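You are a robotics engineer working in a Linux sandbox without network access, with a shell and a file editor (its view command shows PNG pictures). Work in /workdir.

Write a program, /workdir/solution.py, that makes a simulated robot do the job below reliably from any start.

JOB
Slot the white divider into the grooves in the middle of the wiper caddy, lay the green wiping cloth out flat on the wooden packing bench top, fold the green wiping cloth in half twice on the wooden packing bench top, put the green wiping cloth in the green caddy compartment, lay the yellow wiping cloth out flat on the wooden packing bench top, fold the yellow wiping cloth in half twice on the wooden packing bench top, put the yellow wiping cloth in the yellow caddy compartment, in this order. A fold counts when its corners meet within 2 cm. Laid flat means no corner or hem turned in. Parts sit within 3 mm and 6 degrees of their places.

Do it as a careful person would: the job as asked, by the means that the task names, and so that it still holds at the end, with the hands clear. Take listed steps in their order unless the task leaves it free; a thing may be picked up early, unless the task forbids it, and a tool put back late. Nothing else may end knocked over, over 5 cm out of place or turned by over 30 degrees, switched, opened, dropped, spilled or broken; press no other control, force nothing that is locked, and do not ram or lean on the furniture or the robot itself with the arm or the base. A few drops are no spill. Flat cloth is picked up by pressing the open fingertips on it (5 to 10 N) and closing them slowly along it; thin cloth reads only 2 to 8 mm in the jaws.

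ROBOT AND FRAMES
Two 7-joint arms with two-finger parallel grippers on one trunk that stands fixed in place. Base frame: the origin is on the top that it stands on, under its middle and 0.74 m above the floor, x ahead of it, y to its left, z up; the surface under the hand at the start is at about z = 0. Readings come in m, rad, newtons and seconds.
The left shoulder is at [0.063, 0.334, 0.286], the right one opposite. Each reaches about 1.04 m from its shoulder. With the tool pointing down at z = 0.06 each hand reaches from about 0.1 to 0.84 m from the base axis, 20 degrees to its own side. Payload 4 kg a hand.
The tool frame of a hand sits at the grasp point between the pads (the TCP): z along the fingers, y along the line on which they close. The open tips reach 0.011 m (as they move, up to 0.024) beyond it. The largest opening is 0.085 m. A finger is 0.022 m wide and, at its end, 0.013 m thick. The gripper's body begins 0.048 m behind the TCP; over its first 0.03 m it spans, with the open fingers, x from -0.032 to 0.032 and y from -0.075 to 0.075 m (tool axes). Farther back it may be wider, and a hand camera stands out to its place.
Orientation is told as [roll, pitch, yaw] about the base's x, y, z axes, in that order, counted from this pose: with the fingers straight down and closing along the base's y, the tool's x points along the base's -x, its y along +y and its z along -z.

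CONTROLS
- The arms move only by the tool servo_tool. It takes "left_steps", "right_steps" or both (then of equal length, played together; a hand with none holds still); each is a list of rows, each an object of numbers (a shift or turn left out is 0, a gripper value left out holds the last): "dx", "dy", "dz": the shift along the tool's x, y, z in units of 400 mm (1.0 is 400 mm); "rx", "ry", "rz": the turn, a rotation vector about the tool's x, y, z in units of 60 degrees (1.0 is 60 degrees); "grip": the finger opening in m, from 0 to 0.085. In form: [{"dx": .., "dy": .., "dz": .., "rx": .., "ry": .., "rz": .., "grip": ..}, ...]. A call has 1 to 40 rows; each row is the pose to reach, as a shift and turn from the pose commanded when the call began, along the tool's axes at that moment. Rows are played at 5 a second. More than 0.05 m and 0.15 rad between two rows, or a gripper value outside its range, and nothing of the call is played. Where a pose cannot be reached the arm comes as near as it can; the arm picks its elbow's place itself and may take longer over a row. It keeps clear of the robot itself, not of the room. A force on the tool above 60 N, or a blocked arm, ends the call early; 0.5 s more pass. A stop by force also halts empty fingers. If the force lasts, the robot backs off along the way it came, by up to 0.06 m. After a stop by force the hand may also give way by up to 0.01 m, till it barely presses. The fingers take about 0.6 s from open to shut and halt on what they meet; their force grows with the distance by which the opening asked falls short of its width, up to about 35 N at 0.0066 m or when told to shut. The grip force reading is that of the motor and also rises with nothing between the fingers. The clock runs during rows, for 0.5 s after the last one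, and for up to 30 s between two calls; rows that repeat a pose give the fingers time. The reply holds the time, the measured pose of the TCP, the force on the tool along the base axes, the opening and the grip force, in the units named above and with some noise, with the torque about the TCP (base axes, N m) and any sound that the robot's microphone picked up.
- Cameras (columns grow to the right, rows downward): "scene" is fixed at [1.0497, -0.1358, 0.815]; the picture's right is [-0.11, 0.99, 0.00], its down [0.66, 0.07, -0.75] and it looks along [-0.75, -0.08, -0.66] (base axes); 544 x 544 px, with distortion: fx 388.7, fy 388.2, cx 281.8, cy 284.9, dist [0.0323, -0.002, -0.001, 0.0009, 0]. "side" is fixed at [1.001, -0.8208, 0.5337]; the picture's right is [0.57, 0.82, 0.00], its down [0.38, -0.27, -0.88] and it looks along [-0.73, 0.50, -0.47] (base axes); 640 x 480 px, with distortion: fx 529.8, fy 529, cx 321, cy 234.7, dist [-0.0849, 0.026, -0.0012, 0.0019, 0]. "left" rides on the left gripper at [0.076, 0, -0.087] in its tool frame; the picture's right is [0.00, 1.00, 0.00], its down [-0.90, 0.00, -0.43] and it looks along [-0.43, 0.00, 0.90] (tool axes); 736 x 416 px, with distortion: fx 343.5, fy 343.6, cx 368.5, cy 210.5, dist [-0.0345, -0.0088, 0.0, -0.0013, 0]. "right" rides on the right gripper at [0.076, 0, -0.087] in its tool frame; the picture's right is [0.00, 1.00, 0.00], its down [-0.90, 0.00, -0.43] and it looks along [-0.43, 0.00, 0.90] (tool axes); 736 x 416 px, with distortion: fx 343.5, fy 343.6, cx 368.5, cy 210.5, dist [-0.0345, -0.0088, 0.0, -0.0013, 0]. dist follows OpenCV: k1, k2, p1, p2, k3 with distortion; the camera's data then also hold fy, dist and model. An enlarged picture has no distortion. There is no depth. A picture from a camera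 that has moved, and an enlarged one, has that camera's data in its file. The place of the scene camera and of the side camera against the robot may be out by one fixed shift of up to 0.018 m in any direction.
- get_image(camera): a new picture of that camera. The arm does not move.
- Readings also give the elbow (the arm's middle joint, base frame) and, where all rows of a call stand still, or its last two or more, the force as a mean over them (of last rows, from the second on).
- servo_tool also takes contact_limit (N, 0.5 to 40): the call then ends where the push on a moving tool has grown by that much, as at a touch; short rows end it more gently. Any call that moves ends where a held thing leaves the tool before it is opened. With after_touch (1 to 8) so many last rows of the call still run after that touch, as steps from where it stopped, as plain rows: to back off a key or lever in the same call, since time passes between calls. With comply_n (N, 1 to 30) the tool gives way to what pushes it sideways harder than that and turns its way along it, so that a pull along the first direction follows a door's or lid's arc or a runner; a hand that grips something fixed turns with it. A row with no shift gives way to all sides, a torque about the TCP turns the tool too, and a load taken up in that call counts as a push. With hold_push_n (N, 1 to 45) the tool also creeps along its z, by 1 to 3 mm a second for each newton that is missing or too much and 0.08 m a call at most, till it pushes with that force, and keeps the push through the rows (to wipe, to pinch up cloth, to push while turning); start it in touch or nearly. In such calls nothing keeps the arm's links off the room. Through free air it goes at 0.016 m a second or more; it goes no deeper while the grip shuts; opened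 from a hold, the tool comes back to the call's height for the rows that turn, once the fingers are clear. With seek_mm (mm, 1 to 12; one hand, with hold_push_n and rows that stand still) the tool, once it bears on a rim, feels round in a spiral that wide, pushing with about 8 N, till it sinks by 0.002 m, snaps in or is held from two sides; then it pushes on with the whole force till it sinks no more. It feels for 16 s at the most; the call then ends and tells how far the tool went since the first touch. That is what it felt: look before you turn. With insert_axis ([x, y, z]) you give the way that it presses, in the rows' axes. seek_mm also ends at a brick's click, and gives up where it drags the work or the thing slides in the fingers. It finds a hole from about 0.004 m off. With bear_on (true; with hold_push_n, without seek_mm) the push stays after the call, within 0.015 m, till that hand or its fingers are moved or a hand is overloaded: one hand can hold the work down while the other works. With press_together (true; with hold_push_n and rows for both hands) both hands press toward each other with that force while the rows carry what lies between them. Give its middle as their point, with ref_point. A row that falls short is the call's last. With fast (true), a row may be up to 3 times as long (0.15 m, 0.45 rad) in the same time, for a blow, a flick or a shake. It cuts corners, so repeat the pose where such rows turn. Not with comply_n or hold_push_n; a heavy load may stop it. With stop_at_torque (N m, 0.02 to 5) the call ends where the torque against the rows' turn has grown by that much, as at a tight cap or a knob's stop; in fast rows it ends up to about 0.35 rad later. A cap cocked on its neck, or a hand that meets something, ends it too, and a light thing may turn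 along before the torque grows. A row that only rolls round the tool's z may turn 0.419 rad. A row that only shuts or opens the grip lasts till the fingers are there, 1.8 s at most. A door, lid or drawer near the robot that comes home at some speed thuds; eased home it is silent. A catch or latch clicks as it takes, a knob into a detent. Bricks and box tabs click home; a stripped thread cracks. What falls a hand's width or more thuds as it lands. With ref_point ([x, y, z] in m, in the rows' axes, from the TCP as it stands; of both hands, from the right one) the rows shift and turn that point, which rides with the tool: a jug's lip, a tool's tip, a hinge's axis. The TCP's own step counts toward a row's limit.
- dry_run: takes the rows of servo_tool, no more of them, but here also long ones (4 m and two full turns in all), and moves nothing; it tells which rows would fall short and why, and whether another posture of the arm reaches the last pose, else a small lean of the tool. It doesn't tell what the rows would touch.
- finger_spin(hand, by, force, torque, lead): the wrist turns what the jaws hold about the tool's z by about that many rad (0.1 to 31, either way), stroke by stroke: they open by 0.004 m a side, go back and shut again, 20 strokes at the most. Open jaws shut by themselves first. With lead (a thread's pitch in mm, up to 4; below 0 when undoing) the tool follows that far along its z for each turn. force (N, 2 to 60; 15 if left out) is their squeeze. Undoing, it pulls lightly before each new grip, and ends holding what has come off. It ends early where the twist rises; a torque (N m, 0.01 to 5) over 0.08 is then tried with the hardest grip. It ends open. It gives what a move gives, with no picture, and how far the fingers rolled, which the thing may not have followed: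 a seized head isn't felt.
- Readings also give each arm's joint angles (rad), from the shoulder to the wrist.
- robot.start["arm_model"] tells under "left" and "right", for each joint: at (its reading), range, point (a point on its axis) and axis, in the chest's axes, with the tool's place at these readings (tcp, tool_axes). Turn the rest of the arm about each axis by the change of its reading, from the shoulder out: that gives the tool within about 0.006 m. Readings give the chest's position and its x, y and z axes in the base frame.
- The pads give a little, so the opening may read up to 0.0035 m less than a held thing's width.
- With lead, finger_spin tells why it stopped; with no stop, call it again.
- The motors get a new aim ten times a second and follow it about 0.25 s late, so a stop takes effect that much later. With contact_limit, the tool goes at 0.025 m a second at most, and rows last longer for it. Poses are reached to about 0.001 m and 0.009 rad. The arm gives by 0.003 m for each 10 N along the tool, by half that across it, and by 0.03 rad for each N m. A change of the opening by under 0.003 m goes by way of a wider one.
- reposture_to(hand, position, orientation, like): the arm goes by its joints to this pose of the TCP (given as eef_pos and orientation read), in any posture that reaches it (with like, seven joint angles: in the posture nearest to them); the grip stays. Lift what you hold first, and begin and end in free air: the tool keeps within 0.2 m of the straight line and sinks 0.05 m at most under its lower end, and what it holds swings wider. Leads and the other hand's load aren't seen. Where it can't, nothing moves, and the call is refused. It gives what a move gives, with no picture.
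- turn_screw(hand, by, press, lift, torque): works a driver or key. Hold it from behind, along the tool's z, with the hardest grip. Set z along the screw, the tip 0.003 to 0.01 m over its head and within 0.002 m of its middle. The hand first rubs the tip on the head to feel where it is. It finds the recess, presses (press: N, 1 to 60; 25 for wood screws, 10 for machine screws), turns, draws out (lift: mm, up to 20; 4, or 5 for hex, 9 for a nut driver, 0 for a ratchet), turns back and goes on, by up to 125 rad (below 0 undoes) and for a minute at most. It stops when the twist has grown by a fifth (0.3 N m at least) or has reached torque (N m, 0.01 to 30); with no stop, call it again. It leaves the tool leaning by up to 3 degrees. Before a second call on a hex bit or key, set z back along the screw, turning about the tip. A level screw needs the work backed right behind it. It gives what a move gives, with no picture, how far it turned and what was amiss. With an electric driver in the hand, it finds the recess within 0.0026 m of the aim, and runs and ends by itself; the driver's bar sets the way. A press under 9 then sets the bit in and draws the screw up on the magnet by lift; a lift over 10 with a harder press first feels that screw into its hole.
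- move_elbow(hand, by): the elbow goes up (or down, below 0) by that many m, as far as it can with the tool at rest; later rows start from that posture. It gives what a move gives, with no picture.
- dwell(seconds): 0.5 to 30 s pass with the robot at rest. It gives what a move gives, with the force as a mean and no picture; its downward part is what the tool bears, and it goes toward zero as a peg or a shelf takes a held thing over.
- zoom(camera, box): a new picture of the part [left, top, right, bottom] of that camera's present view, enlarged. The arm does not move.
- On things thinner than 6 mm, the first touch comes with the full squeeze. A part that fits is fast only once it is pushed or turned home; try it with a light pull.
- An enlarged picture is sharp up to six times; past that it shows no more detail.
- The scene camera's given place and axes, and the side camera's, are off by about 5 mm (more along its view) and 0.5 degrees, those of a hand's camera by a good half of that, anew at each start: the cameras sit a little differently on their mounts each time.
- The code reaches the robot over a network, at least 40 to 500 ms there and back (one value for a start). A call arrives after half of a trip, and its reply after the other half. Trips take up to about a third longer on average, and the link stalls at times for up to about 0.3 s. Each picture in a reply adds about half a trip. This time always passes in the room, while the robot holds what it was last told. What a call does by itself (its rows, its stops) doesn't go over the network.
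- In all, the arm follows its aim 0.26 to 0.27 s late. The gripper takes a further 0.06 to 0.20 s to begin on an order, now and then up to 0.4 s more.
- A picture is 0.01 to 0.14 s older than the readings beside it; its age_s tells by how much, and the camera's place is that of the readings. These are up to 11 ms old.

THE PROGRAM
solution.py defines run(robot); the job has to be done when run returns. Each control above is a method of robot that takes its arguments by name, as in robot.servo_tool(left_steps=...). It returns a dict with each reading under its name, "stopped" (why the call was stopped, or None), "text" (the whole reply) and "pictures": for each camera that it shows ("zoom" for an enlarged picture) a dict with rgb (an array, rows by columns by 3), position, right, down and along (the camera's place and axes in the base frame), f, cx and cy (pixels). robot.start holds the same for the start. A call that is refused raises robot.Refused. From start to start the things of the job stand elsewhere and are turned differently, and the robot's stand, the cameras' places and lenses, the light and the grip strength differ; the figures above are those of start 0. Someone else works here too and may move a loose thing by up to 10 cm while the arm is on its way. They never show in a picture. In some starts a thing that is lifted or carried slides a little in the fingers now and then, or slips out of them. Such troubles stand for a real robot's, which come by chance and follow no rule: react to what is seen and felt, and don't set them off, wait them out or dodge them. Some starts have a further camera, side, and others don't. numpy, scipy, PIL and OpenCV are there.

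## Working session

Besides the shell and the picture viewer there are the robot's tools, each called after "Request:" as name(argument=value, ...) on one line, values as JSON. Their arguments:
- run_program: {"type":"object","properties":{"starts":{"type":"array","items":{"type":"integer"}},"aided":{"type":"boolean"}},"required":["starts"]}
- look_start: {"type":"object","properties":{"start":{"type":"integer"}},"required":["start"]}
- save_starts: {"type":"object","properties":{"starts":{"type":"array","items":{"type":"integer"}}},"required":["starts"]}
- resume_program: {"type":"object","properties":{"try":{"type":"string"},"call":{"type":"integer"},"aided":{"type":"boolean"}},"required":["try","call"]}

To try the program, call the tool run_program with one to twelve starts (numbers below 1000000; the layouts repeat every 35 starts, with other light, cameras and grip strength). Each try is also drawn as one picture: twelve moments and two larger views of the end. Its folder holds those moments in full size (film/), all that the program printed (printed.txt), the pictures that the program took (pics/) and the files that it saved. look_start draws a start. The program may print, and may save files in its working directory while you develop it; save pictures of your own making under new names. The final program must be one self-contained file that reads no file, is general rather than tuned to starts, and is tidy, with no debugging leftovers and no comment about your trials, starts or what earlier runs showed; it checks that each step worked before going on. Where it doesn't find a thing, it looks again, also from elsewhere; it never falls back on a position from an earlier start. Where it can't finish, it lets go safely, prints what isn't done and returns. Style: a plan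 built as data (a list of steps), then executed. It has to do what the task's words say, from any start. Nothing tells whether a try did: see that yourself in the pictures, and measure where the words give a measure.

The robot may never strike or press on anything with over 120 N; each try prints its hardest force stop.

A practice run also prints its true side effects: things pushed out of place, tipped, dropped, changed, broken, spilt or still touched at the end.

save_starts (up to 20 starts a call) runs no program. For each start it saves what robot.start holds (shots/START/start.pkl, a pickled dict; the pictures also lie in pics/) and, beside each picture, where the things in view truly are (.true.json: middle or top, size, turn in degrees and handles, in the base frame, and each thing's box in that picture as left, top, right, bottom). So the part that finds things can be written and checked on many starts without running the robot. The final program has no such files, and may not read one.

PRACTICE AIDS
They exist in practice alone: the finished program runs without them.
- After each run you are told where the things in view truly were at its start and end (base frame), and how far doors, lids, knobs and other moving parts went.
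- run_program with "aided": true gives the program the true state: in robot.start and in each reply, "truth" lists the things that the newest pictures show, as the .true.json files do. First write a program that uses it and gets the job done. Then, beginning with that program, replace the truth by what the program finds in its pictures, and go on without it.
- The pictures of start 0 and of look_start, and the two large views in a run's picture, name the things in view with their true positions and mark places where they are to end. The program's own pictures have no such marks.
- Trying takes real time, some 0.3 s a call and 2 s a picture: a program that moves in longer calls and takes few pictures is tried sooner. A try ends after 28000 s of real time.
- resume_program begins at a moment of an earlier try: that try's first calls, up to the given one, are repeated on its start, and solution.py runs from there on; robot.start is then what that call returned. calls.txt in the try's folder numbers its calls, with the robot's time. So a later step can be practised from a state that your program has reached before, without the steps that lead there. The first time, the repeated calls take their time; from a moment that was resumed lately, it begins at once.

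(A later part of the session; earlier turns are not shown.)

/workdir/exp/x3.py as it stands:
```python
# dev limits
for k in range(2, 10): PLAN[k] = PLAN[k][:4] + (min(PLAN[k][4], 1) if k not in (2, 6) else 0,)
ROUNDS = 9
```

```bash
cd /workdir; cat src/c_job.py
```

```text
# ---------------------------------------------------------------- the job

class Job:
    """The steps of the job. Each one looks at its result and raises Trouble where that is not right."""

    def __init__(self, robot):
        self.bot = Bot(robot)
        self.where, self.half = {}, {}
        self.work = self.view = self.flat_size = None

    # ------------------------------------------------------------ finding things

    def survey(self):
        """Finds the caddy and the cloths, and sets both hand cameras right by the bench's colour and the caddy's rim."""
        bot = self.bot
        for shift in ((0, 0), (0.05, -0.2), (0, 0.2)):
            spots = {"left": np.add((0.35, 0.22), shift), "right": np.add((0.33, -0.45), shift)}
            bot.move({h: (overhead(h, spots[h], 0.6, 0), WIDE) for h in HANDS})
            pics, bot.gains = {}, {}
            for h in HANDS:
                pic = bot.picture(h)
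                bot.gains[h] = white_balance(pic, spots[h] * (1, 0.5))
                pics[h] = {**pic, "rgb": (pic["rgb"] * bot.gains[h]).astype(np.uint8)}
            score, centre, angle = best_match(pics["left"], spots["left"], RIM, 0.55, caddy_score)
            if score > 0.7:
                break
        else:
            raise Trouble("the caddy was not found")
        self.where = {colour: spot_cloth(pics["right"], spots["right"], colour) for colour in COLOURS}
        found = []
        for side in (-1, 1):
            bot.move({"left": overhead("left", centre, 0.34, angle - side * np.pi / 2)}, hold=1)
            pic = bot.picture("left")
            found.append(measure_caddy(pic, centre, angle))
        self.place_caddy((found[0][0] + found[1][0]) / 2, (found[0][1] + found[1][1]) / 2)
        bot.calibrate("left", pic, found[1][0] - self.caddy)
        self.half = {colour: label_side(pic, self.caddy, self.angle, colour) for colour in COLOURS}
        pic = self.look_down("right", self.caddy, 0.4, self.angle + np.pi / 2)
        bot.calibrate("right", pic, measure_caddy(pic, self.caddy, self.angle)[0] - self.caddy)
        self.edge = front_edge(pic, np.array([self.caddy[0] + 0.1, self.wall - 0.06]))
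        places = {side: np.array([self.edge - 0.16, self.caddy[1] + side * (self.caddy[1] - self.wall + 0.182)]) for side in (1, -1)}
        self.side = 1 if abs(places[1][1]) < abs(places[-1][1]) and bench_share(pics["left"], places[1]) > 0.8 else -1
        self.work = places[self.side]
        note(bot, "caddy", r3(self.caddy), r3(self.angle), "edge", r3(self.edge), r3(self.work), r3(bench_share(pics["left"], places[1])), "bias", {h: r3(v) for h, v in bot.bias.items()})  # dev

    def place_caddy(self, centre, angle):
        self.caddy, self.angle = centre, angle
        self.axes = np.array([along(angle), along(angle + np.pi / 2)])
        self.wall = centre[1] - np.abs(self.axes[:, 1]) @ CADDY / 2

    def view_caddy(self):
        """A close picture of the caddy, from which its place is taken anew."""
        pic = self.look_down("left", self.caddy, 0.34, self.angle - np.pi / 2)
        self.place_caddy(*measure_caddy(pic, self.caddy, self.angle))
        return pic

    def find_caddy_again(self):
        pic = self.look_down("left", self.caddy, 0.55, 0)
        self.place_caddy(*best_match(pic, self.caddy, RIM, 0.36, caddy_score)[1:])
        self.view_caddy()
        note(self.bot, "caddy", r3(self.caddy), r3(self.angle))  # dev

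    @staticmethod
    def parked(hand):
        """Where a hand waits while the other one works."""
        return Pose((0.5, 0.55 if hand == "left" else -0.38, 0.32), np.pi + 0.6)

    def look_down(self, hand, spot, height, facing, box=None):
        """A picture from that hand's camera, with the other hand out of the way."""
        self.bot.move({h: (overhead(h, spot, height, facing) if h == hand else self.parked(h), WIDE) for h in HANDS}, hold=1)
        pic = self.bot.picture(hand, box)
        for h in HANDS:
            self.bot.settle(h)
        return pic

    def look_over(self, spot, height, box=None):
        if spot[1] > 0.12:
            return self.look_down("left", spot, height, np.pi / 2 if spot[1] < 0.3 else 0, box)
        return self.look_down("right", spot, height, 0, box)

    def search(self, colour):
        for y in (-0.5, -0.1, 0.25):
            spot = np.array([0.33, self.caddy[1] + y])
            found = spot_cloth(self.look_over(spot, 0.6), spot, colour)
            if found is not None:
                return found
        raise Trouble(f"the {colour} cloth was not found")

    def look(self, colour, z=0.002, first=0.5):
        """A view from above with the whole cloth in it."""
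        for height in (first, 0.55, 0.6, 0.6, 0.6):
            spot = self.search(colour) if self.where[colour] is None else self.where[colour]
            pic = self.look_over(spot, height, [118, 0, 618, 283])
            view = Lying(pic, colour, spot, z)
            self.where[colour] = view.centre if view.found else None
            if view.found and view.whole:
                self.view = view
                draw(self.bot, view, colour[0])  # dev
                fine(pic, view, z, colour)  # dev
                return view
        raise Trouble(f"the {colour} cloth could not be seen whole")

    def is_clear(self, pose, opening):
        """Whether a hand in that pose keeps off the caddy's walls, the divider and the robot's feet."""
        points = hand_outline(pose, opening)
        x, y = np.abs((points[points[:, 2] < RIM + 0.006, :2] - self.caddy) @ self.axes.T).T
        outside = (x > CADDY[0] / 2 + 0.008) | (y > CADDY[1] / 2 + 0.008)
        inside = (x > 0.016) & (x < CADDY[0] / 2 - 0.012) & (y < CADDY[1] / 2 - 0.012)
        feet = np.array([*(SHOULDER[h][:2] for h in HANDS), (0, 0)])
        return (outside.all() or inside.all()) and np.linalg.norm(points[:, None, :2] - feet, axis=-1).min() > 0.09

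    # ------------------------------------------------------------ the divider

    def find_divider(self):
        for shift in ((0, 0.15), (0.08, -0.1), (-0.05, 0.3)):
            pic = self.look_down("left", self.caddy + shift, 0.55, 0)
            score, centre, angle = best_match(pic, self.caddy, 0.03, 0.48, divider_score)
            if score > 35:
                return centre, angle
        raise Trouble("the divider was not found")

    def size_up_divider(self, centre, angle, z):
        out = bearing("left", centre)
        self.bot.move({"left": (overhead("left", centre, 0.34, out + wrap(angle + np.pi / 2 - out, np.pi)), WIDE)}, hold=1)
        found = measure_divider(self.bot.picture("left"), centre, angle, z)
        note(self.bot, "divider", np.round(np.r_[found[0], np.degrees(found[1]), found[2:]], 4).tolist())  # dev
        return found

    def take_divider(self):
        """Grasps the standing divider by its middle. Gives the grab, and the length that the divider showed."""
        bot = self.bot
        centre, angle, length, _ = self.size_up_divider(*self.find_divider(), DIVIDER[2])
        if abs(length - DIVIDER[0]) > 0.012:
            raise Trouble("the divider does not look right")
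        grab = Pose(at(centre, 0.012), jaw_yaw("left", centre, angle + np.pi / 2))
        bot.move({"left": (grab.by(0.11 * UP), 0.045)})
        again = measure_divider(bot.picture("left"), centre, angle)
        if distance(again[0], centre) > 0.004 or abs(wrap(again[1] - angle, np.pi)) > 0.05:
            raise Trouble("the divider has moved")
        bot.move({"left": grab.by(0.036 * UP)})
        if bot.move({"left": grab}, contact_limit=5):
            raise Trouble("the fingers met something on their way to the divider")
        bot.grip(0, "left")
        if abs(bot.gap("left") - DIVIDER[1]) > 0.006:
            bot.grip(0.045, "left")
            raise Trouble("the divider was missed")
        return grab, length

    def slot_divider(self):
        bot = self.bot
        grab, length = self.take_divider()
        try:
            self.lower_into_grooves(grab)
        except Trouble:
            if bot.holds("left"):
                bot.rise(0.085, "left")
                bot.move({"left": grab.by(0.075 * UP)}, {"left": grab.by(0.03 * UP)}, step=0.03)
                bot.move({"left": grab.by(-0.004 * UP)}, contact_limit=12)
            raise
        finally:
            bot.grip(0.035, "left")
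            bot.rise(0.1, "left")
        pic = self.view_caddy()
        centre, angle, seen, _ = measure_divider(pic, self.caddy, self.angle + np.pi / 2, RIM)
        note(bot, "seated", np.round(np.r_[centre - self.caddy, wrap(angle - self.angle - np.pi / 2, np.pi), seen - length], 4).tolist())  # dev
        if distance(centre, self.caddy) > 0.003 or abs(wrap(angle - self.angle - np.pi / 2, np.pi)) > 0.05 or abs(seen - length) > 0.005:
            raise Trouble("the divider does not sit in its grooves")

    def lower_into_grooves(self, grab):
        """One end goes in first and is eased against its wall, which lines the other end up."""
        bot, way = self.bot, self.axes[1]
        slot = Pose(at(self.caddy, 0.016), jaw_yaw("left", self.caddy, self.angle))

        def over(shift, aside, z, tilt=0.0):
            return {"left": Pose(slot.p + at((aside, shift) @ self.axes, z), slot.yaw, -way * tilt)}

        bot.move({"left": grab.by(0.072 * UP)}, over(-0.003, 0, 0.068, 0.045), step=0.03)
        for aside in (0, -0.0018, 0.0018):
            bot.move(over(-0.003, aside, 0.048, 0.045), hold=1)
            if bot.move(over(-0.003, aside, 0.0365, 0.045), contact_limit=6):
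                note(bot, "in touch", r3(bot.aim["left"].p))  # dev
                continue
            bot.move(over(0.002, aside, 0.0365, 0.045), step=0.002, hold=1)
            bot.move(over(0.0015, aside, 0.031), over(0.0005, aside, 0.02), over(0.0005, aside, -0.004), contact_limit=8)
            note(bot, "in", r3(bot.aim["left"].p), bot.last["left_ft_force"])  # dev
            if bot.aim["left"].p[2] > slot.p[2] + 0.004:
                stuck, swings = bot.aim["left"], 0.025 * np.sin(np.linspace(0, 2 * np.pi, 25))
                bot.play({"left": [(Pose(stuck.p + at(self.axes[0] * s * DIVIDER[0] / 2), stuck.yaw + s), None) for s in swings]}, hold_push_n=7)
                bot.move(over(0, aside, -0.004), contact_limit=8)
                note(bot, "in wiggled", r3(bot.aim["left"].p), bot.last["left_ft_force"])  # dev
            if bot.aim["left"].p[2] < slot.p[2] + 0.004:
                return
            break
        raise Trouble("the divider did not go down in its grooves")

    # ------------------------------------------------------------ handling cloth

    def pinch_pose(self, hand, spot, closing, near=None, leaning=(0.0, 0.0)):
        """Both fingertips on the bench about that spot, or None where the hand cannot get there."""
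        side, yaw = np.array([-closing[1], closing[0]]), jaw_yaw(hand, spot, heading(closing), near)
        for lean in sorted(np.arange(-0.54, 0.55, 0.02), key=lambda lean: abs(lean - side @ leaning)):
            pose = Pose(at(spot + np.clip(lean / 20, -0.006, 0.006) * side, 0.011 * abs(np.sin(lean))), yaw, side * lean)
            if 0.252 < stretch(hand, pose) and stretch(hand, pose.by(0.03 * UP)) < 0.722 and self.is_clear(pose, PINCH):
                return pose
        return None

    def pinch_pair(self, spots, closings, turn=0.0):
        """Pinch poses for both hands that leave the wrists room to carry the cloth to the work place, or None."""
        def strain(yaw):
            return max(abs(yaw + t - np.pi - bearing(h, p)) for h in HANDS for p, t in ((spots[h], 0), (self.work, turn)))

        line = unit(spots["left"] - spots["right"])
        leans = splay({"left": spots["left"] - 0.012 * line, "right": spots["right"]})
        yaw = min(heading(line) + np.pi * np.arange(-1, 4), key=strain)
        grabs = {h: self.pinch_pose(h, spots[h], closings[h], yaw, leans[h]) for h in HANDS}
        if None in grabs.values() or strain(yaw) > 2.85:
            return None
        left, right = (grabs[h].p[:2] - 0.12 * grabs[h].lean for h in HANDS)
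        return grabs if (left - right) @ line > CAMERA_ROOM - 0.008 else None

    def pinch(self, grabs, opening=PINCH, push=8, creep=(0.0, 0.0)):
        """Presses the open fingertips on the cloth and closes them slowly, while the hands shift by `creep`."""
        bot = self.bot
        if grabs is None or None in grabs.values():
            raise Trouble("the cloth is out of reach")

        def above(pose, z):
            return pose.by(z * UP + pose.R[:, 2] * shortfall(opening))

        idle = {h: self.parked(h) for h in HANDS if not bot.holds(h)}
        bot.move(idle | {h: (within_reach(h, above(g, 0.1)), opening) for h, g in grabs.items()},
                 *({h: above(g, z) for h, g in grabs.items()} for z in (0.04, 0.02, 0.008)))
        bot.play({h: [(above(g, 0.004), opening)] * 6 for h, g in grabs.items()}, hold_push_n=push)
        stages = np.r_[np.linspace(0, 1, round(opening / 0.005) + 1)[1:], 1]
        bot.play({h: [(bot.aim[h].by(at(creep) * s), opening * (1 - s)) for s in stages] for h in grabs}, hold_push_n=push)
        bot.move({h: (bot.aim[h], 0) for h in grabs}, hold=1)
        note(bot, "pinch", [(h[0], r3(bot.aim[h].p), r3(grabs[h].lean), bot.gap(h)) for h in grabs])  # dev
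        if not bot.holds(*grabs):
            bot.grip(opening, *grabs)
            raise Trouble("a pinch missed the cloth")

    def carry(self, held, *stops, step=0.03, hold=0):
        """Moves held poses as one body: their middle to each (x, y, z) in turn, turned by a fourth value if given."""
        middle, legs = np.mean([pose.p for pose in held.values()], 0), []
        for stop in stops:
            turn = sum(stop[3:])
            places = {h: stop[:3] + turned(turn) @ at(pose.p - middle) for h, pose in held.items()}
            legs.append({h: within_reach(h, Pose(places[h], held[h].yaw + turn, lean)) for h, lean in splay(places).items()})
        self.bot.move(*legs, step=step, hold=hold)
        if not self.bot.holds(*held):
            raise Trouble("the cloth slipped out of the fingers")

    def shake(self, *hands):
        """Shakes the hanging cloth up and down to loosen its folds."""
        bot = self.bot
        bot.play({h: [(within_reach(h, bot.aim[h].by(z * UP)), 0) for z in (0.11, 0) * 3 + (0, 0)] for h in hands}, fast=True)

    def held(self, *hands):
        return {h: self.bot.aim[h] for h in hands}

    def draw_in(self, held, length, margin, low):
        """Hangs cloth of that length beyond the bench's front edge and draws it in over it, which opens out its corners."""
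        y, top = self.work[1], max(pose.p[2] for pose in held.values())
        self.carry(held, (self.edge + 0.043, y, top), step=0.04, hold=2)
        path = ((-0.043, 0.92 * length), (0.33 * length, 0.54 * length), (0.8 * length, low + 0.016), (length + margin, low))
        self.carry(held, *((self.edge - back, y, z) for back, z in path), step=0.027, hold=1)

    def draw_out(self, held):
        """Lays the hanging cloth down from the back of the work place to its front."""
        end = self.edge - 0.057
        self.carry(held, (end - 0.3, self.work[1], 0.28), step=0.04, hold=2)
        path = ((0.3, 0.26), (0.22, 0.23), (0.12, 0.125), (0.03, 0.045), (0, 0.03))
        self.carry(held, *((end - back, self.work[1], z) for back, z in path), step=0.027, hold=1)

    def smooth_out(self, way, *hands):
        """Lets go at the bench: the margin is laid down ahead, and the opening fingers smooth the pinched crest out."""
        bot = self.bot
        bot.move(*({h: bot.aim[h].to(at(bot.aim[h].p[:2] - way * back, z)) for h in hands} for back, z in ((0.004, 0.014), (0.01, 0.005))))
        strokes = [(0, 0)] * 3 + [(0, 0.007), (0, 0.014)] + [(gap, 0.014 + gap / 2) for gap in np.linspace(0.007, PINCH + 0.002, 7)]
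        bot.play({h: [(bot.aim[h].by(at(way * shift)), gap) for gap, shift in strokes + strokes[-1:]] for h in hands}, hold_push_n=4)
        bot.rise(0.12, *hands)

    def drop(self, way, *hands):
        """Opens the fingers just above the bench and draws them off the cloth."""
        bot = self.bot
        bot.grip(0.035, *hands)
        bot.move(*({h: within_reach(h, bot.aim[h].by(at(way * 0.015, z))) for h in hands} for z in (0.02, 0.12)))

    def let_go(self):
        """Puts down whatever the hands hold and takes them up."""
        bot = self.bot
        for hand in HANDS:
            if not bot.holds(hand):
                with suppress(Trouble):
                    if hand in bot.shut:
                        bot.grip(0.05, hand)
                    bot.rise(0.15, hand)
                    bot.move({hand: self.parked(hand)})
        holding = [h for h in HANDS if bot.holds(h)]
        with suppress(Trouble):
            if any(bot.aim[h].p[2] > 0.13 or bot.aim[h].p[0] > self.edge - 0.03 for h in holding):
                bot.rise(0.42, *holding)
                self.draw_in(self.held(*holding), SIDE, 0.04, 0.04)
        for hand in holding:
            with suppress(Trouble):
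                bot.grip(0.05, hand)
                bot.rise(0.18, hand)
        for hand in HANDS:
            bot.settle(hand)

    # ------------------------------------------------------------ laying a cloth out flat

    def lay_flat(self, colour):
        avoid = []
        for _ in range(ROUNDS):
            view = self.look(colour)
            if self.is_flat(view) and self.fold_grabs(view):
                note(self.bot, "FLAT")  # dev
                self.flat_size = view.box()[2]
                return
            hem = self.choose_hem(view, avoid)
            grabs = hem[0] if hem else self.choose_edge(view, avoid)
            try:
                self.pinch(grabs)
                self.where[colour] = self.work
                if hem:
                    self.lay_by_hem(*hem[1:], bunched=view.area < 0.85 * SIDE ** 2)
                else:
                    self.trail(*grabs)
                avoid = [self.bot.aim[h].p[:2] for h in grabs]
            except Trouble as trouble:
                note(self.bot, "TROUBLE", trouble)  # dev
                avoid += [grab.p[:2] for grab in grabs.values()]
                self.let_go()
        raise Trouble(f"the {colour} cloth would not lie flat")

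    @staticmethod
    def is_flat(view):
        size, (stray, blunt) = view.box()[2], view.misfit()
        return np.abs(size - SIDE).max() < 0.012 and np.ptp(size) < 0.009 and stray < 0.009 and blunt < 0.01 and view.relief() < 0.3

    def choose_hem(self, view, avoid):
        """The best hem that both hands can take: their grabs, the turn that sets it along y, and the way to draw it."""
        options = []
        for flaw, *ends in view.hems():
            tried = [sum(distance(end[0], spot) < 0.055 for spot in avoid) for end in ends]
            for left, right in (ends, ends[::-1]):
                line = left[0] - right[0]
                turn, way = wrap(np.pi / 2 - heading(line)), np.sign(cross(line, left[2]))
                cost = flaw + 0.4 * abs(turn) + 0.8 * way + 0.5 * sum(tried) + 2.5 * min(tried)
                if abs(turn) < 1.9 and cost < 12.5:
                    options.append((cost, dict(zip(HANDS, (left, right))), turn, way))
        for cost, ends, turn, way in sorted(options, key=lambda option: option[0]):
            spots = {h: tip + INSET @ (u, v) for h, (tip, u, v) in ends.items()}
            grabs = min(map(view.room_at, spots.values())) > 0.03 and self.pinch_pair(spots, {h: end[2] for h, end in ends.items()}, turn)
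            if grabs:
                note(self.bot, "RELAY cost", r3(cost), "span", r3(distance(*(e[0] for e in ends.values()))), "turn", r3(turn), "way", way)  # dev
                mark(grabs)  # dev
                return grabs, turn, way
        return None

    def choose_edge(self, view, avoid):
        """A grab for one hand alone: on a smooth piece of the cloth's edge, or else in its middle."""
        places = [(30, view.centre, along(angle)) for angle in np.arange(4) * np.pi / 4]
        for index in range(0, len(view.outline), 8):
            site = view.edge(index, 1)
            u, v = site.ways(1)
            places.append((site.flaw, site.tip + 0.022 * u + 0.015 * v, u))
        for flaw, spot, u in sorted(places, key=lambda place: place[0] + 40 * (view.room_at(place[1]) < 0.035)
                                    + 3 * sum(distance(place[1], other) < 0.05 for other in avoid)):
            for hand in ("right", "left"):
                grab = self.pinch_pose(hand, spot, u)
                if grab is not None:
                    note(self.bot, "PICK flaw", r3(flaw), hand)  # dev
                    mark({hand: grab})  # dev
                    return {hand: grab}
        raise Trouble("the cloth is out of reach")

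    def lay_by_hem(self, turn, way, bunched):
        """Lifts the pinched hem and lays the cloth down anew."""
        held = self.held(*HANDS)
        start = (held["left"].p + held["right"].p)[:2] / 2
        path = ((0, 0.05), (0.1, 0.13), (0.4, 0.22), (0.7, 0.28), (1, 0.3))
        self.carry(held, *((*(start + (self.work - start) * s), z, turn * s) for s, z in path), step=0.04)
        if bunched:
            self.shake(*HANDS)
        if way < 0:
            whole_hem = distance(held["left"].p, held["right"].p) > SIDE - 0.05
            self.draw_in(self.held(*HANDS), SIDE - INSET[1] - PINCH / 2, 0.003 if whole_hem else 0.05, 0.024)
        else:
            self.draw_out(self.held(*HANDS))
        self.smooth_out(along(0) * way, *HANDS)

    def trail(self, hand):
        """Shakes the cloth out from one hand and trails it over the bench's edge, so that a corner shows."""
        bot = self.bot
        start = bot.aim[hand]
        high = Pose((self.work[0], start.p[1], 0.36), bearing(hand, self.work) + np.pi)
        bot.move(*({hand: within_reach(hand, pose)} for pose in (start.by(0.2 * UP), high)))
        self.shake(hand)
        self.carry(self.held(hand), at(high.p, 0.42))
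        self.draw_in(self.held(hand), SIDE, 0.07, 0.03)
        self.drop(-along(0), hand)

    # ------------------------------------------------------------ folding and stowing

    def fold_grabs(self, view):
        centre, (u, v), size = view.box()
        return self.pinch_pair({h: centre + s * v * (size[1] / 2 - 0.013) for h, s in zip(HANDS, (1, -1))}, {h: u for h in HANDS})

    def lay_doubled(self, colour, hands, opening, turn, size):
        """Lifts the pinched middle line, so that the halves come together, lays them down and checks their corners."""
        held = self.held(*hands)
        middle = np.mean([pose.p[:2] for pose in held.values()], 0)
        self.carry(held, (*middle, 0.125), (*middle, 0.14, turn), step=0.025)
        self.draw_in(self.held(*hands), (SIDE - opening) / 2, 0.035, 0.012)
        self.drop(-along(0), *hands)
        self.where[colour] = np.array([self.edge - 0.1, self.work[1]])
        view = self.look(colour, 0.0017 * SIDE ** 2 / size.prod(), 0.36)
        extra, (stray, blunt) = view.box()[2] - size, view.misfit()
        note(self.bot, "FOLD extra", r3(extra))  # dev
        snap(self.bot, "folded", [*view.centre, 0.0], 0.75 * size[1], cam="scene")  # dev
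        if np.abs(extra).max() > 0.014 or stray > 0.018 or blunt > 0.022:
            raise Trouble("the corners do not meet")

    def fold_once(self, colour):
        self.pinch(self.fold_grabs(self.view))
        self.lay_doubled(colour, HANDS, PINCH, -heading(self.view.box()[1][0]), self.flat_size * (0.5, 1))

    def fold_again(self, colour):
        centre, (u, v), _ = self.view.box()
        opening = DEEP_PINCH
        opening = 0.08 if colour == "yellow" else opening  # dev
        self.pinch({"left": self.pinch_pose("left", centre, v, np.pi)}, opening, 6)
        self.lay_doubled(colour, ["left"], opening, -np.pi / 2 - heading(u), self.flat_size[::-1] / 2)

    def stow(self, colour):
        """Pins the folded cloth with one finger, pushes its last fold up against it with the other one,
        and draws the cloth over the rim into its compartment."""
        bot = self.bot
        self.find_caddy_again()
        centre, (u, _), size = self.look(colour, 0.007, 0.36).box()
        spot, way = centre - u * (size[0] / 2 - BITE + DEEP_PINCH / 2), -self.side * self.axes[1]
        turn = wrap(heading(way) - heading(-u))
        grab = Pose(at(spot, 0.003), jaw_yaw("left", spot, heading(u), np.pi - turn / 2), TILT * u)
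        self.pinch({"left": grab}, DEEP_PINCH, creep=u * (DEEP_PINCH - 0.01) / 2)
        snap(bot, "clasp", [*spot + 0.03 * u, 0.01], 0.08)  # dev
        goal = self.caddy + self.half[colour] * self.axes[0] * (CADDY[0] / 4 + 0.002)
        held = self.held("left")
        start = held["left"].p[:2]
        self.carry(held, (*start, 0.02), (*(start + 0.03 * u), 0.075), (*(start + 0.06 * u), 0.13), (*(goal - 0.125 * way), 0.13, turn), hold=2)
        snap(bot, "stow", [*goal - 0.1 * way, 0.08], 0.12, cam="scene")  # dev
        path = ((-0.125, 0.11), (-0.07, 0.085), (-0.02, 0.05), (0.012, 0.028), (0.024, 0.014))
        self.carry(held, *((*(goal + way * s), z, turn) for s, z in path), step=0.02, hold=1)
        bot.play({"left": [(bot.aim["left"].by(at(way * (gap - 0.012) / 3)), gap) for gap in (0.02, 0.028, 0.036, 0.044, 0.044)]})
        bot.move(*({"left": bot.aim["left"].by(at(way * s, z))} for s, z in ((0.002, 0.012), (0.015, 0.035), (0.015, 0.13))), step=0.025)
        self.where[colour] = goal
        view = self.look(colour, 0.011, 0.36)
        snap(bot, "stowed", [*goal, 0.02], 0.1, cam="scene")  # dev
        note(bot, "STOW off", r3(view.centre - goal), r3(np.sort(view.box()[2]) - np.sort(size)))  # dev
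```

View /workdir/view/a.png

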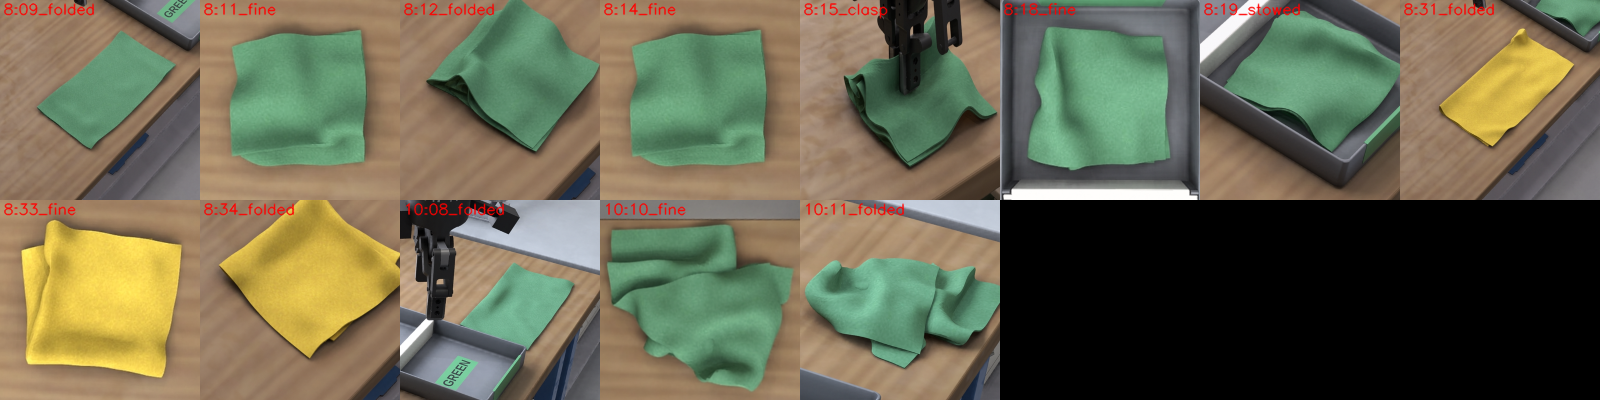

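```bash
cd /workdir; cat src/d_plan.py src/z_dev.py; cat tools/show.sh tools/build.sh tools/var.sh; cat /tmp/x3.py; nproc; tools/show.sh 043 200 8 '7|9' 'g'
```

```text
# ---------------------------------------------------------------- the plan

COLOURS = ("green", "yellow")

# Each step: what it is, what does it and with what, how many steps to go back when it fails, how often it may fail.
PLAN = [
    ("find the caddy and the cloths", Job.survey, (), 0, 3),
    ("slot the divider into the caddy", Job.slot_divider, (), 1, 8),
]
for _colour in COLOURS:
    PLAN += [
        (f"lay the {_colour} cloth out flat", Job.lay_flat, (_colour,), 0, 1),
        (f"fold the {_colour} cloth in half", Job.fold_once, (_colour,), 1, 4),
        (f"fold the {_colour} cloth in half again", Job.fold_again, (_colour,), 2, 4),
        (f"put the {_colour} cloth in its compartment", Job.stow, (_colour,), 3, 3),
    ]


def run(robot):
    job, index, failures = Job(robot), 0, [0] * len(PLAN)
    while index < len(PLAN):
        text, action, arguments, back, allowed = PLAN[index]
        try:
            note(job.bot, "STEP", text)  # dev
            action(job, *arguments)
            index += 1
        except (Trouble, robot.Refused) as trouble:
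            print(f"Could not {text}: {trouble}.")
            note(job.bot, "FAILED", trouble)  # dev
            job.let_go()
            failures[index] += 1
            if failures[index] > allowed:
                break
            index -= back
    for text, *_ in PLAN[index:]:
        print("Not done:", text)


_LOG = open("log.txt", "a")
_N = [0]
_CAM = {}
def r3(x):
    return np.round(np.array(x, float), 3).tolist()
def note(bot, *a):
    print(f"[{bot.last['time_s']:.0f}]", *a, file=_LOG, flush=True)
def keep(im, tag):
    _N[0] += 1
    cv2.imwrite(f"v{_N[0]:02d}_{tag}.png", im)
    return _N[0]
def draw(bot, view, tag):
    m = view.map
    im = np.ascontiguousarray(m.rgb[..., ::-1].transpose(1, 0, 2)[::-1, ::-1])
    P = lambda p: tuple(int(round(300 - x * 1000)) for x in (np.asarray(p)[:2] - m.centre)[::-1])
    for c in view.corners[:5]:
        cv2.circle(im, P(c.tip), 2, (0, 0, 255), -1)
        x, y = P(c.tip - 0.016 * unit(c.back + c.ahead))
        cv2.putText(im, f"{c.flaw:.1f}", (x - 14, y + 5), 0, 0.6, (255, 0, 0), 1, cv2.LINE_AA)
    x, y = np.clip(P(view.centre), 200, 400)
    n = keep(im[y - 200:y + 200, x - 200:x + 200], tag)
    _CAM["last"] = (im, P, x, y, f"v{n:02d}_{tag}.png")
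    note(bot, f"look {n} {tag} area {view.area / SIDE ** 2:.3f} at {r3(view.centre)} flaws {np.round([c.flaw for c in view.corners[:4]], 1).tolist()} hems {np.round([h[0] for h in view.hems()[:1]], 1).tolist()} box {r3(view.box()[2])} misfit {r3(view.misfit())} relief {view.relief():.2f}")
def mark(grabs):
    im, P, x, y, name = _CAM["last"]
    for h, g in grabs.items():
        cv2.line(im, P(g.p + g.R[:, 1] * PINCH / 2), P(g.p - g.R[:, 1] * PINCH / 2), (0, 0, 255) if h == "left" else (255, 0, 255), 3)
    cv2.imwrite(name, im[y - 200:y + 200, x - 200:x + 200])
def snap(bot, tag, point, half=0.22, cam=None):
    cam = cam or SIDE_CAM(bot)
    pic = bot.robot.start["pictures"].get(cam) or _CAM.get(cam) or _CAM.setdefault(cam, bot.picture(cam))
    u = project(pic, point); r = half * pic["f"] / distance(point, pic["position"])
    H, W = pic["rgb"].shape[:2]
    u = np.clip(u, r, [W - r, H - r])
    keep(cv2.resize(bot.picture(cam, [int(v) for v in (*(u - r), *(u + r))])["rgb"][..., ::-1], (400, 400)), tag)
_run = run
def run(robot):
    import traceback
    try:
        _run(robot)
    except Exception as e:
        print(traceback.format_exc()[-900:], file=_LOG, flush=True); print("EXC", repr(e)[:150])
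def SIDE_CAM(bot):
    if "has" not in _CAM:
        try: _CAM["side"] = bot.picture("side"); _CAM["has"] = True
        except Exception: _CAM["has"] = False
    return "side" if _CAM["has"] else "scene"
def fine(pic, view, z, colour):
    import pickle
    pickle.dump(({**pic, "rgb": cv2.imencode(".jpg", pic["rgb"], [1, 96])[1]}, colour, view.map.centre, z), open(f"w{_N[0]:02d}.pkl", "wb"))
    if z > 0.005:
        keep(np.ascontiguousarray(Map(pic, view.centre, z, 0.1, 0.0005).rgb[..., ::-1].transpose(1, 0, 2)[::-1, ::-1]), "fine")
#!/bin/bash
# usage: show.sh NNN [width] [cols] [starts regex] [tag regex]: montage of the v*.png of run NNN
cd /workdir
python3 - "$1" "${2:-200}" "${3:-8}" "${4:-.*}" "${5:-.*}" <<'PY'
import sys,glob,re; sys.path.insert(0,'tools')
from mont import mont
F=[];Lb=[]
for d in sorted(glob.glob(f'runs/{sys.argv[1]}_start*'),key=lambda d:int(d.split('start')[1])):
    if not re.fullmatch(sys.argv[4],d.split('start')[1]): continue
    for f in sorted(glob.glob(d+'/v[0-9]*.png'),key=lambda f:int(f.split('/v')[-1].split('_')[0])):
        t=f.split('/')[-1][1:-4]
        if re.fullmatch(sys.argv[5],t.split('_')[1]) or re.fullmatch(sys.argv[5],t.split('_')[0]): F.append(f);Lb.append(d.split('start')[1]+':'+t)
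mont(F,'view/a.png',int(sys.argv[3]),int(sys.argv[2]),Lb)
PY
#!/bin/bash
# build.sh [extra.py]: dev build ; build.sh final: the tidy file
cd /workdir
if [ "$1" = final ]; then cat src/a_core.py src/b_vision.py src/c_job.py src/d_plan.py | grep -v '# dev$' > solution.py
else cat src/a_core.py src/b_vision.py src/c_job.py src/d_plan.py src/z_dev.py $1 > solution.py; fi
python3 -m py_compile solution.py && (python3 -m pyflakes solution.py 2>/dev/null; true)
#!/bin/bash
# var.sh lib 'python body of _run'
cd /workdir; cat $1 > /tmp/xv.py; echo "def _run(robot): $2" >> /tmp/xv.py; tools/build.sh /tmp/xv.py
# dev limits
for k in range(2, 10): PLAN[k] = PLAN[k][:4] + (min(PLAN[k][4], 1) if k not in (2, 6) else 0,)
ROUNDS = 11
2
```

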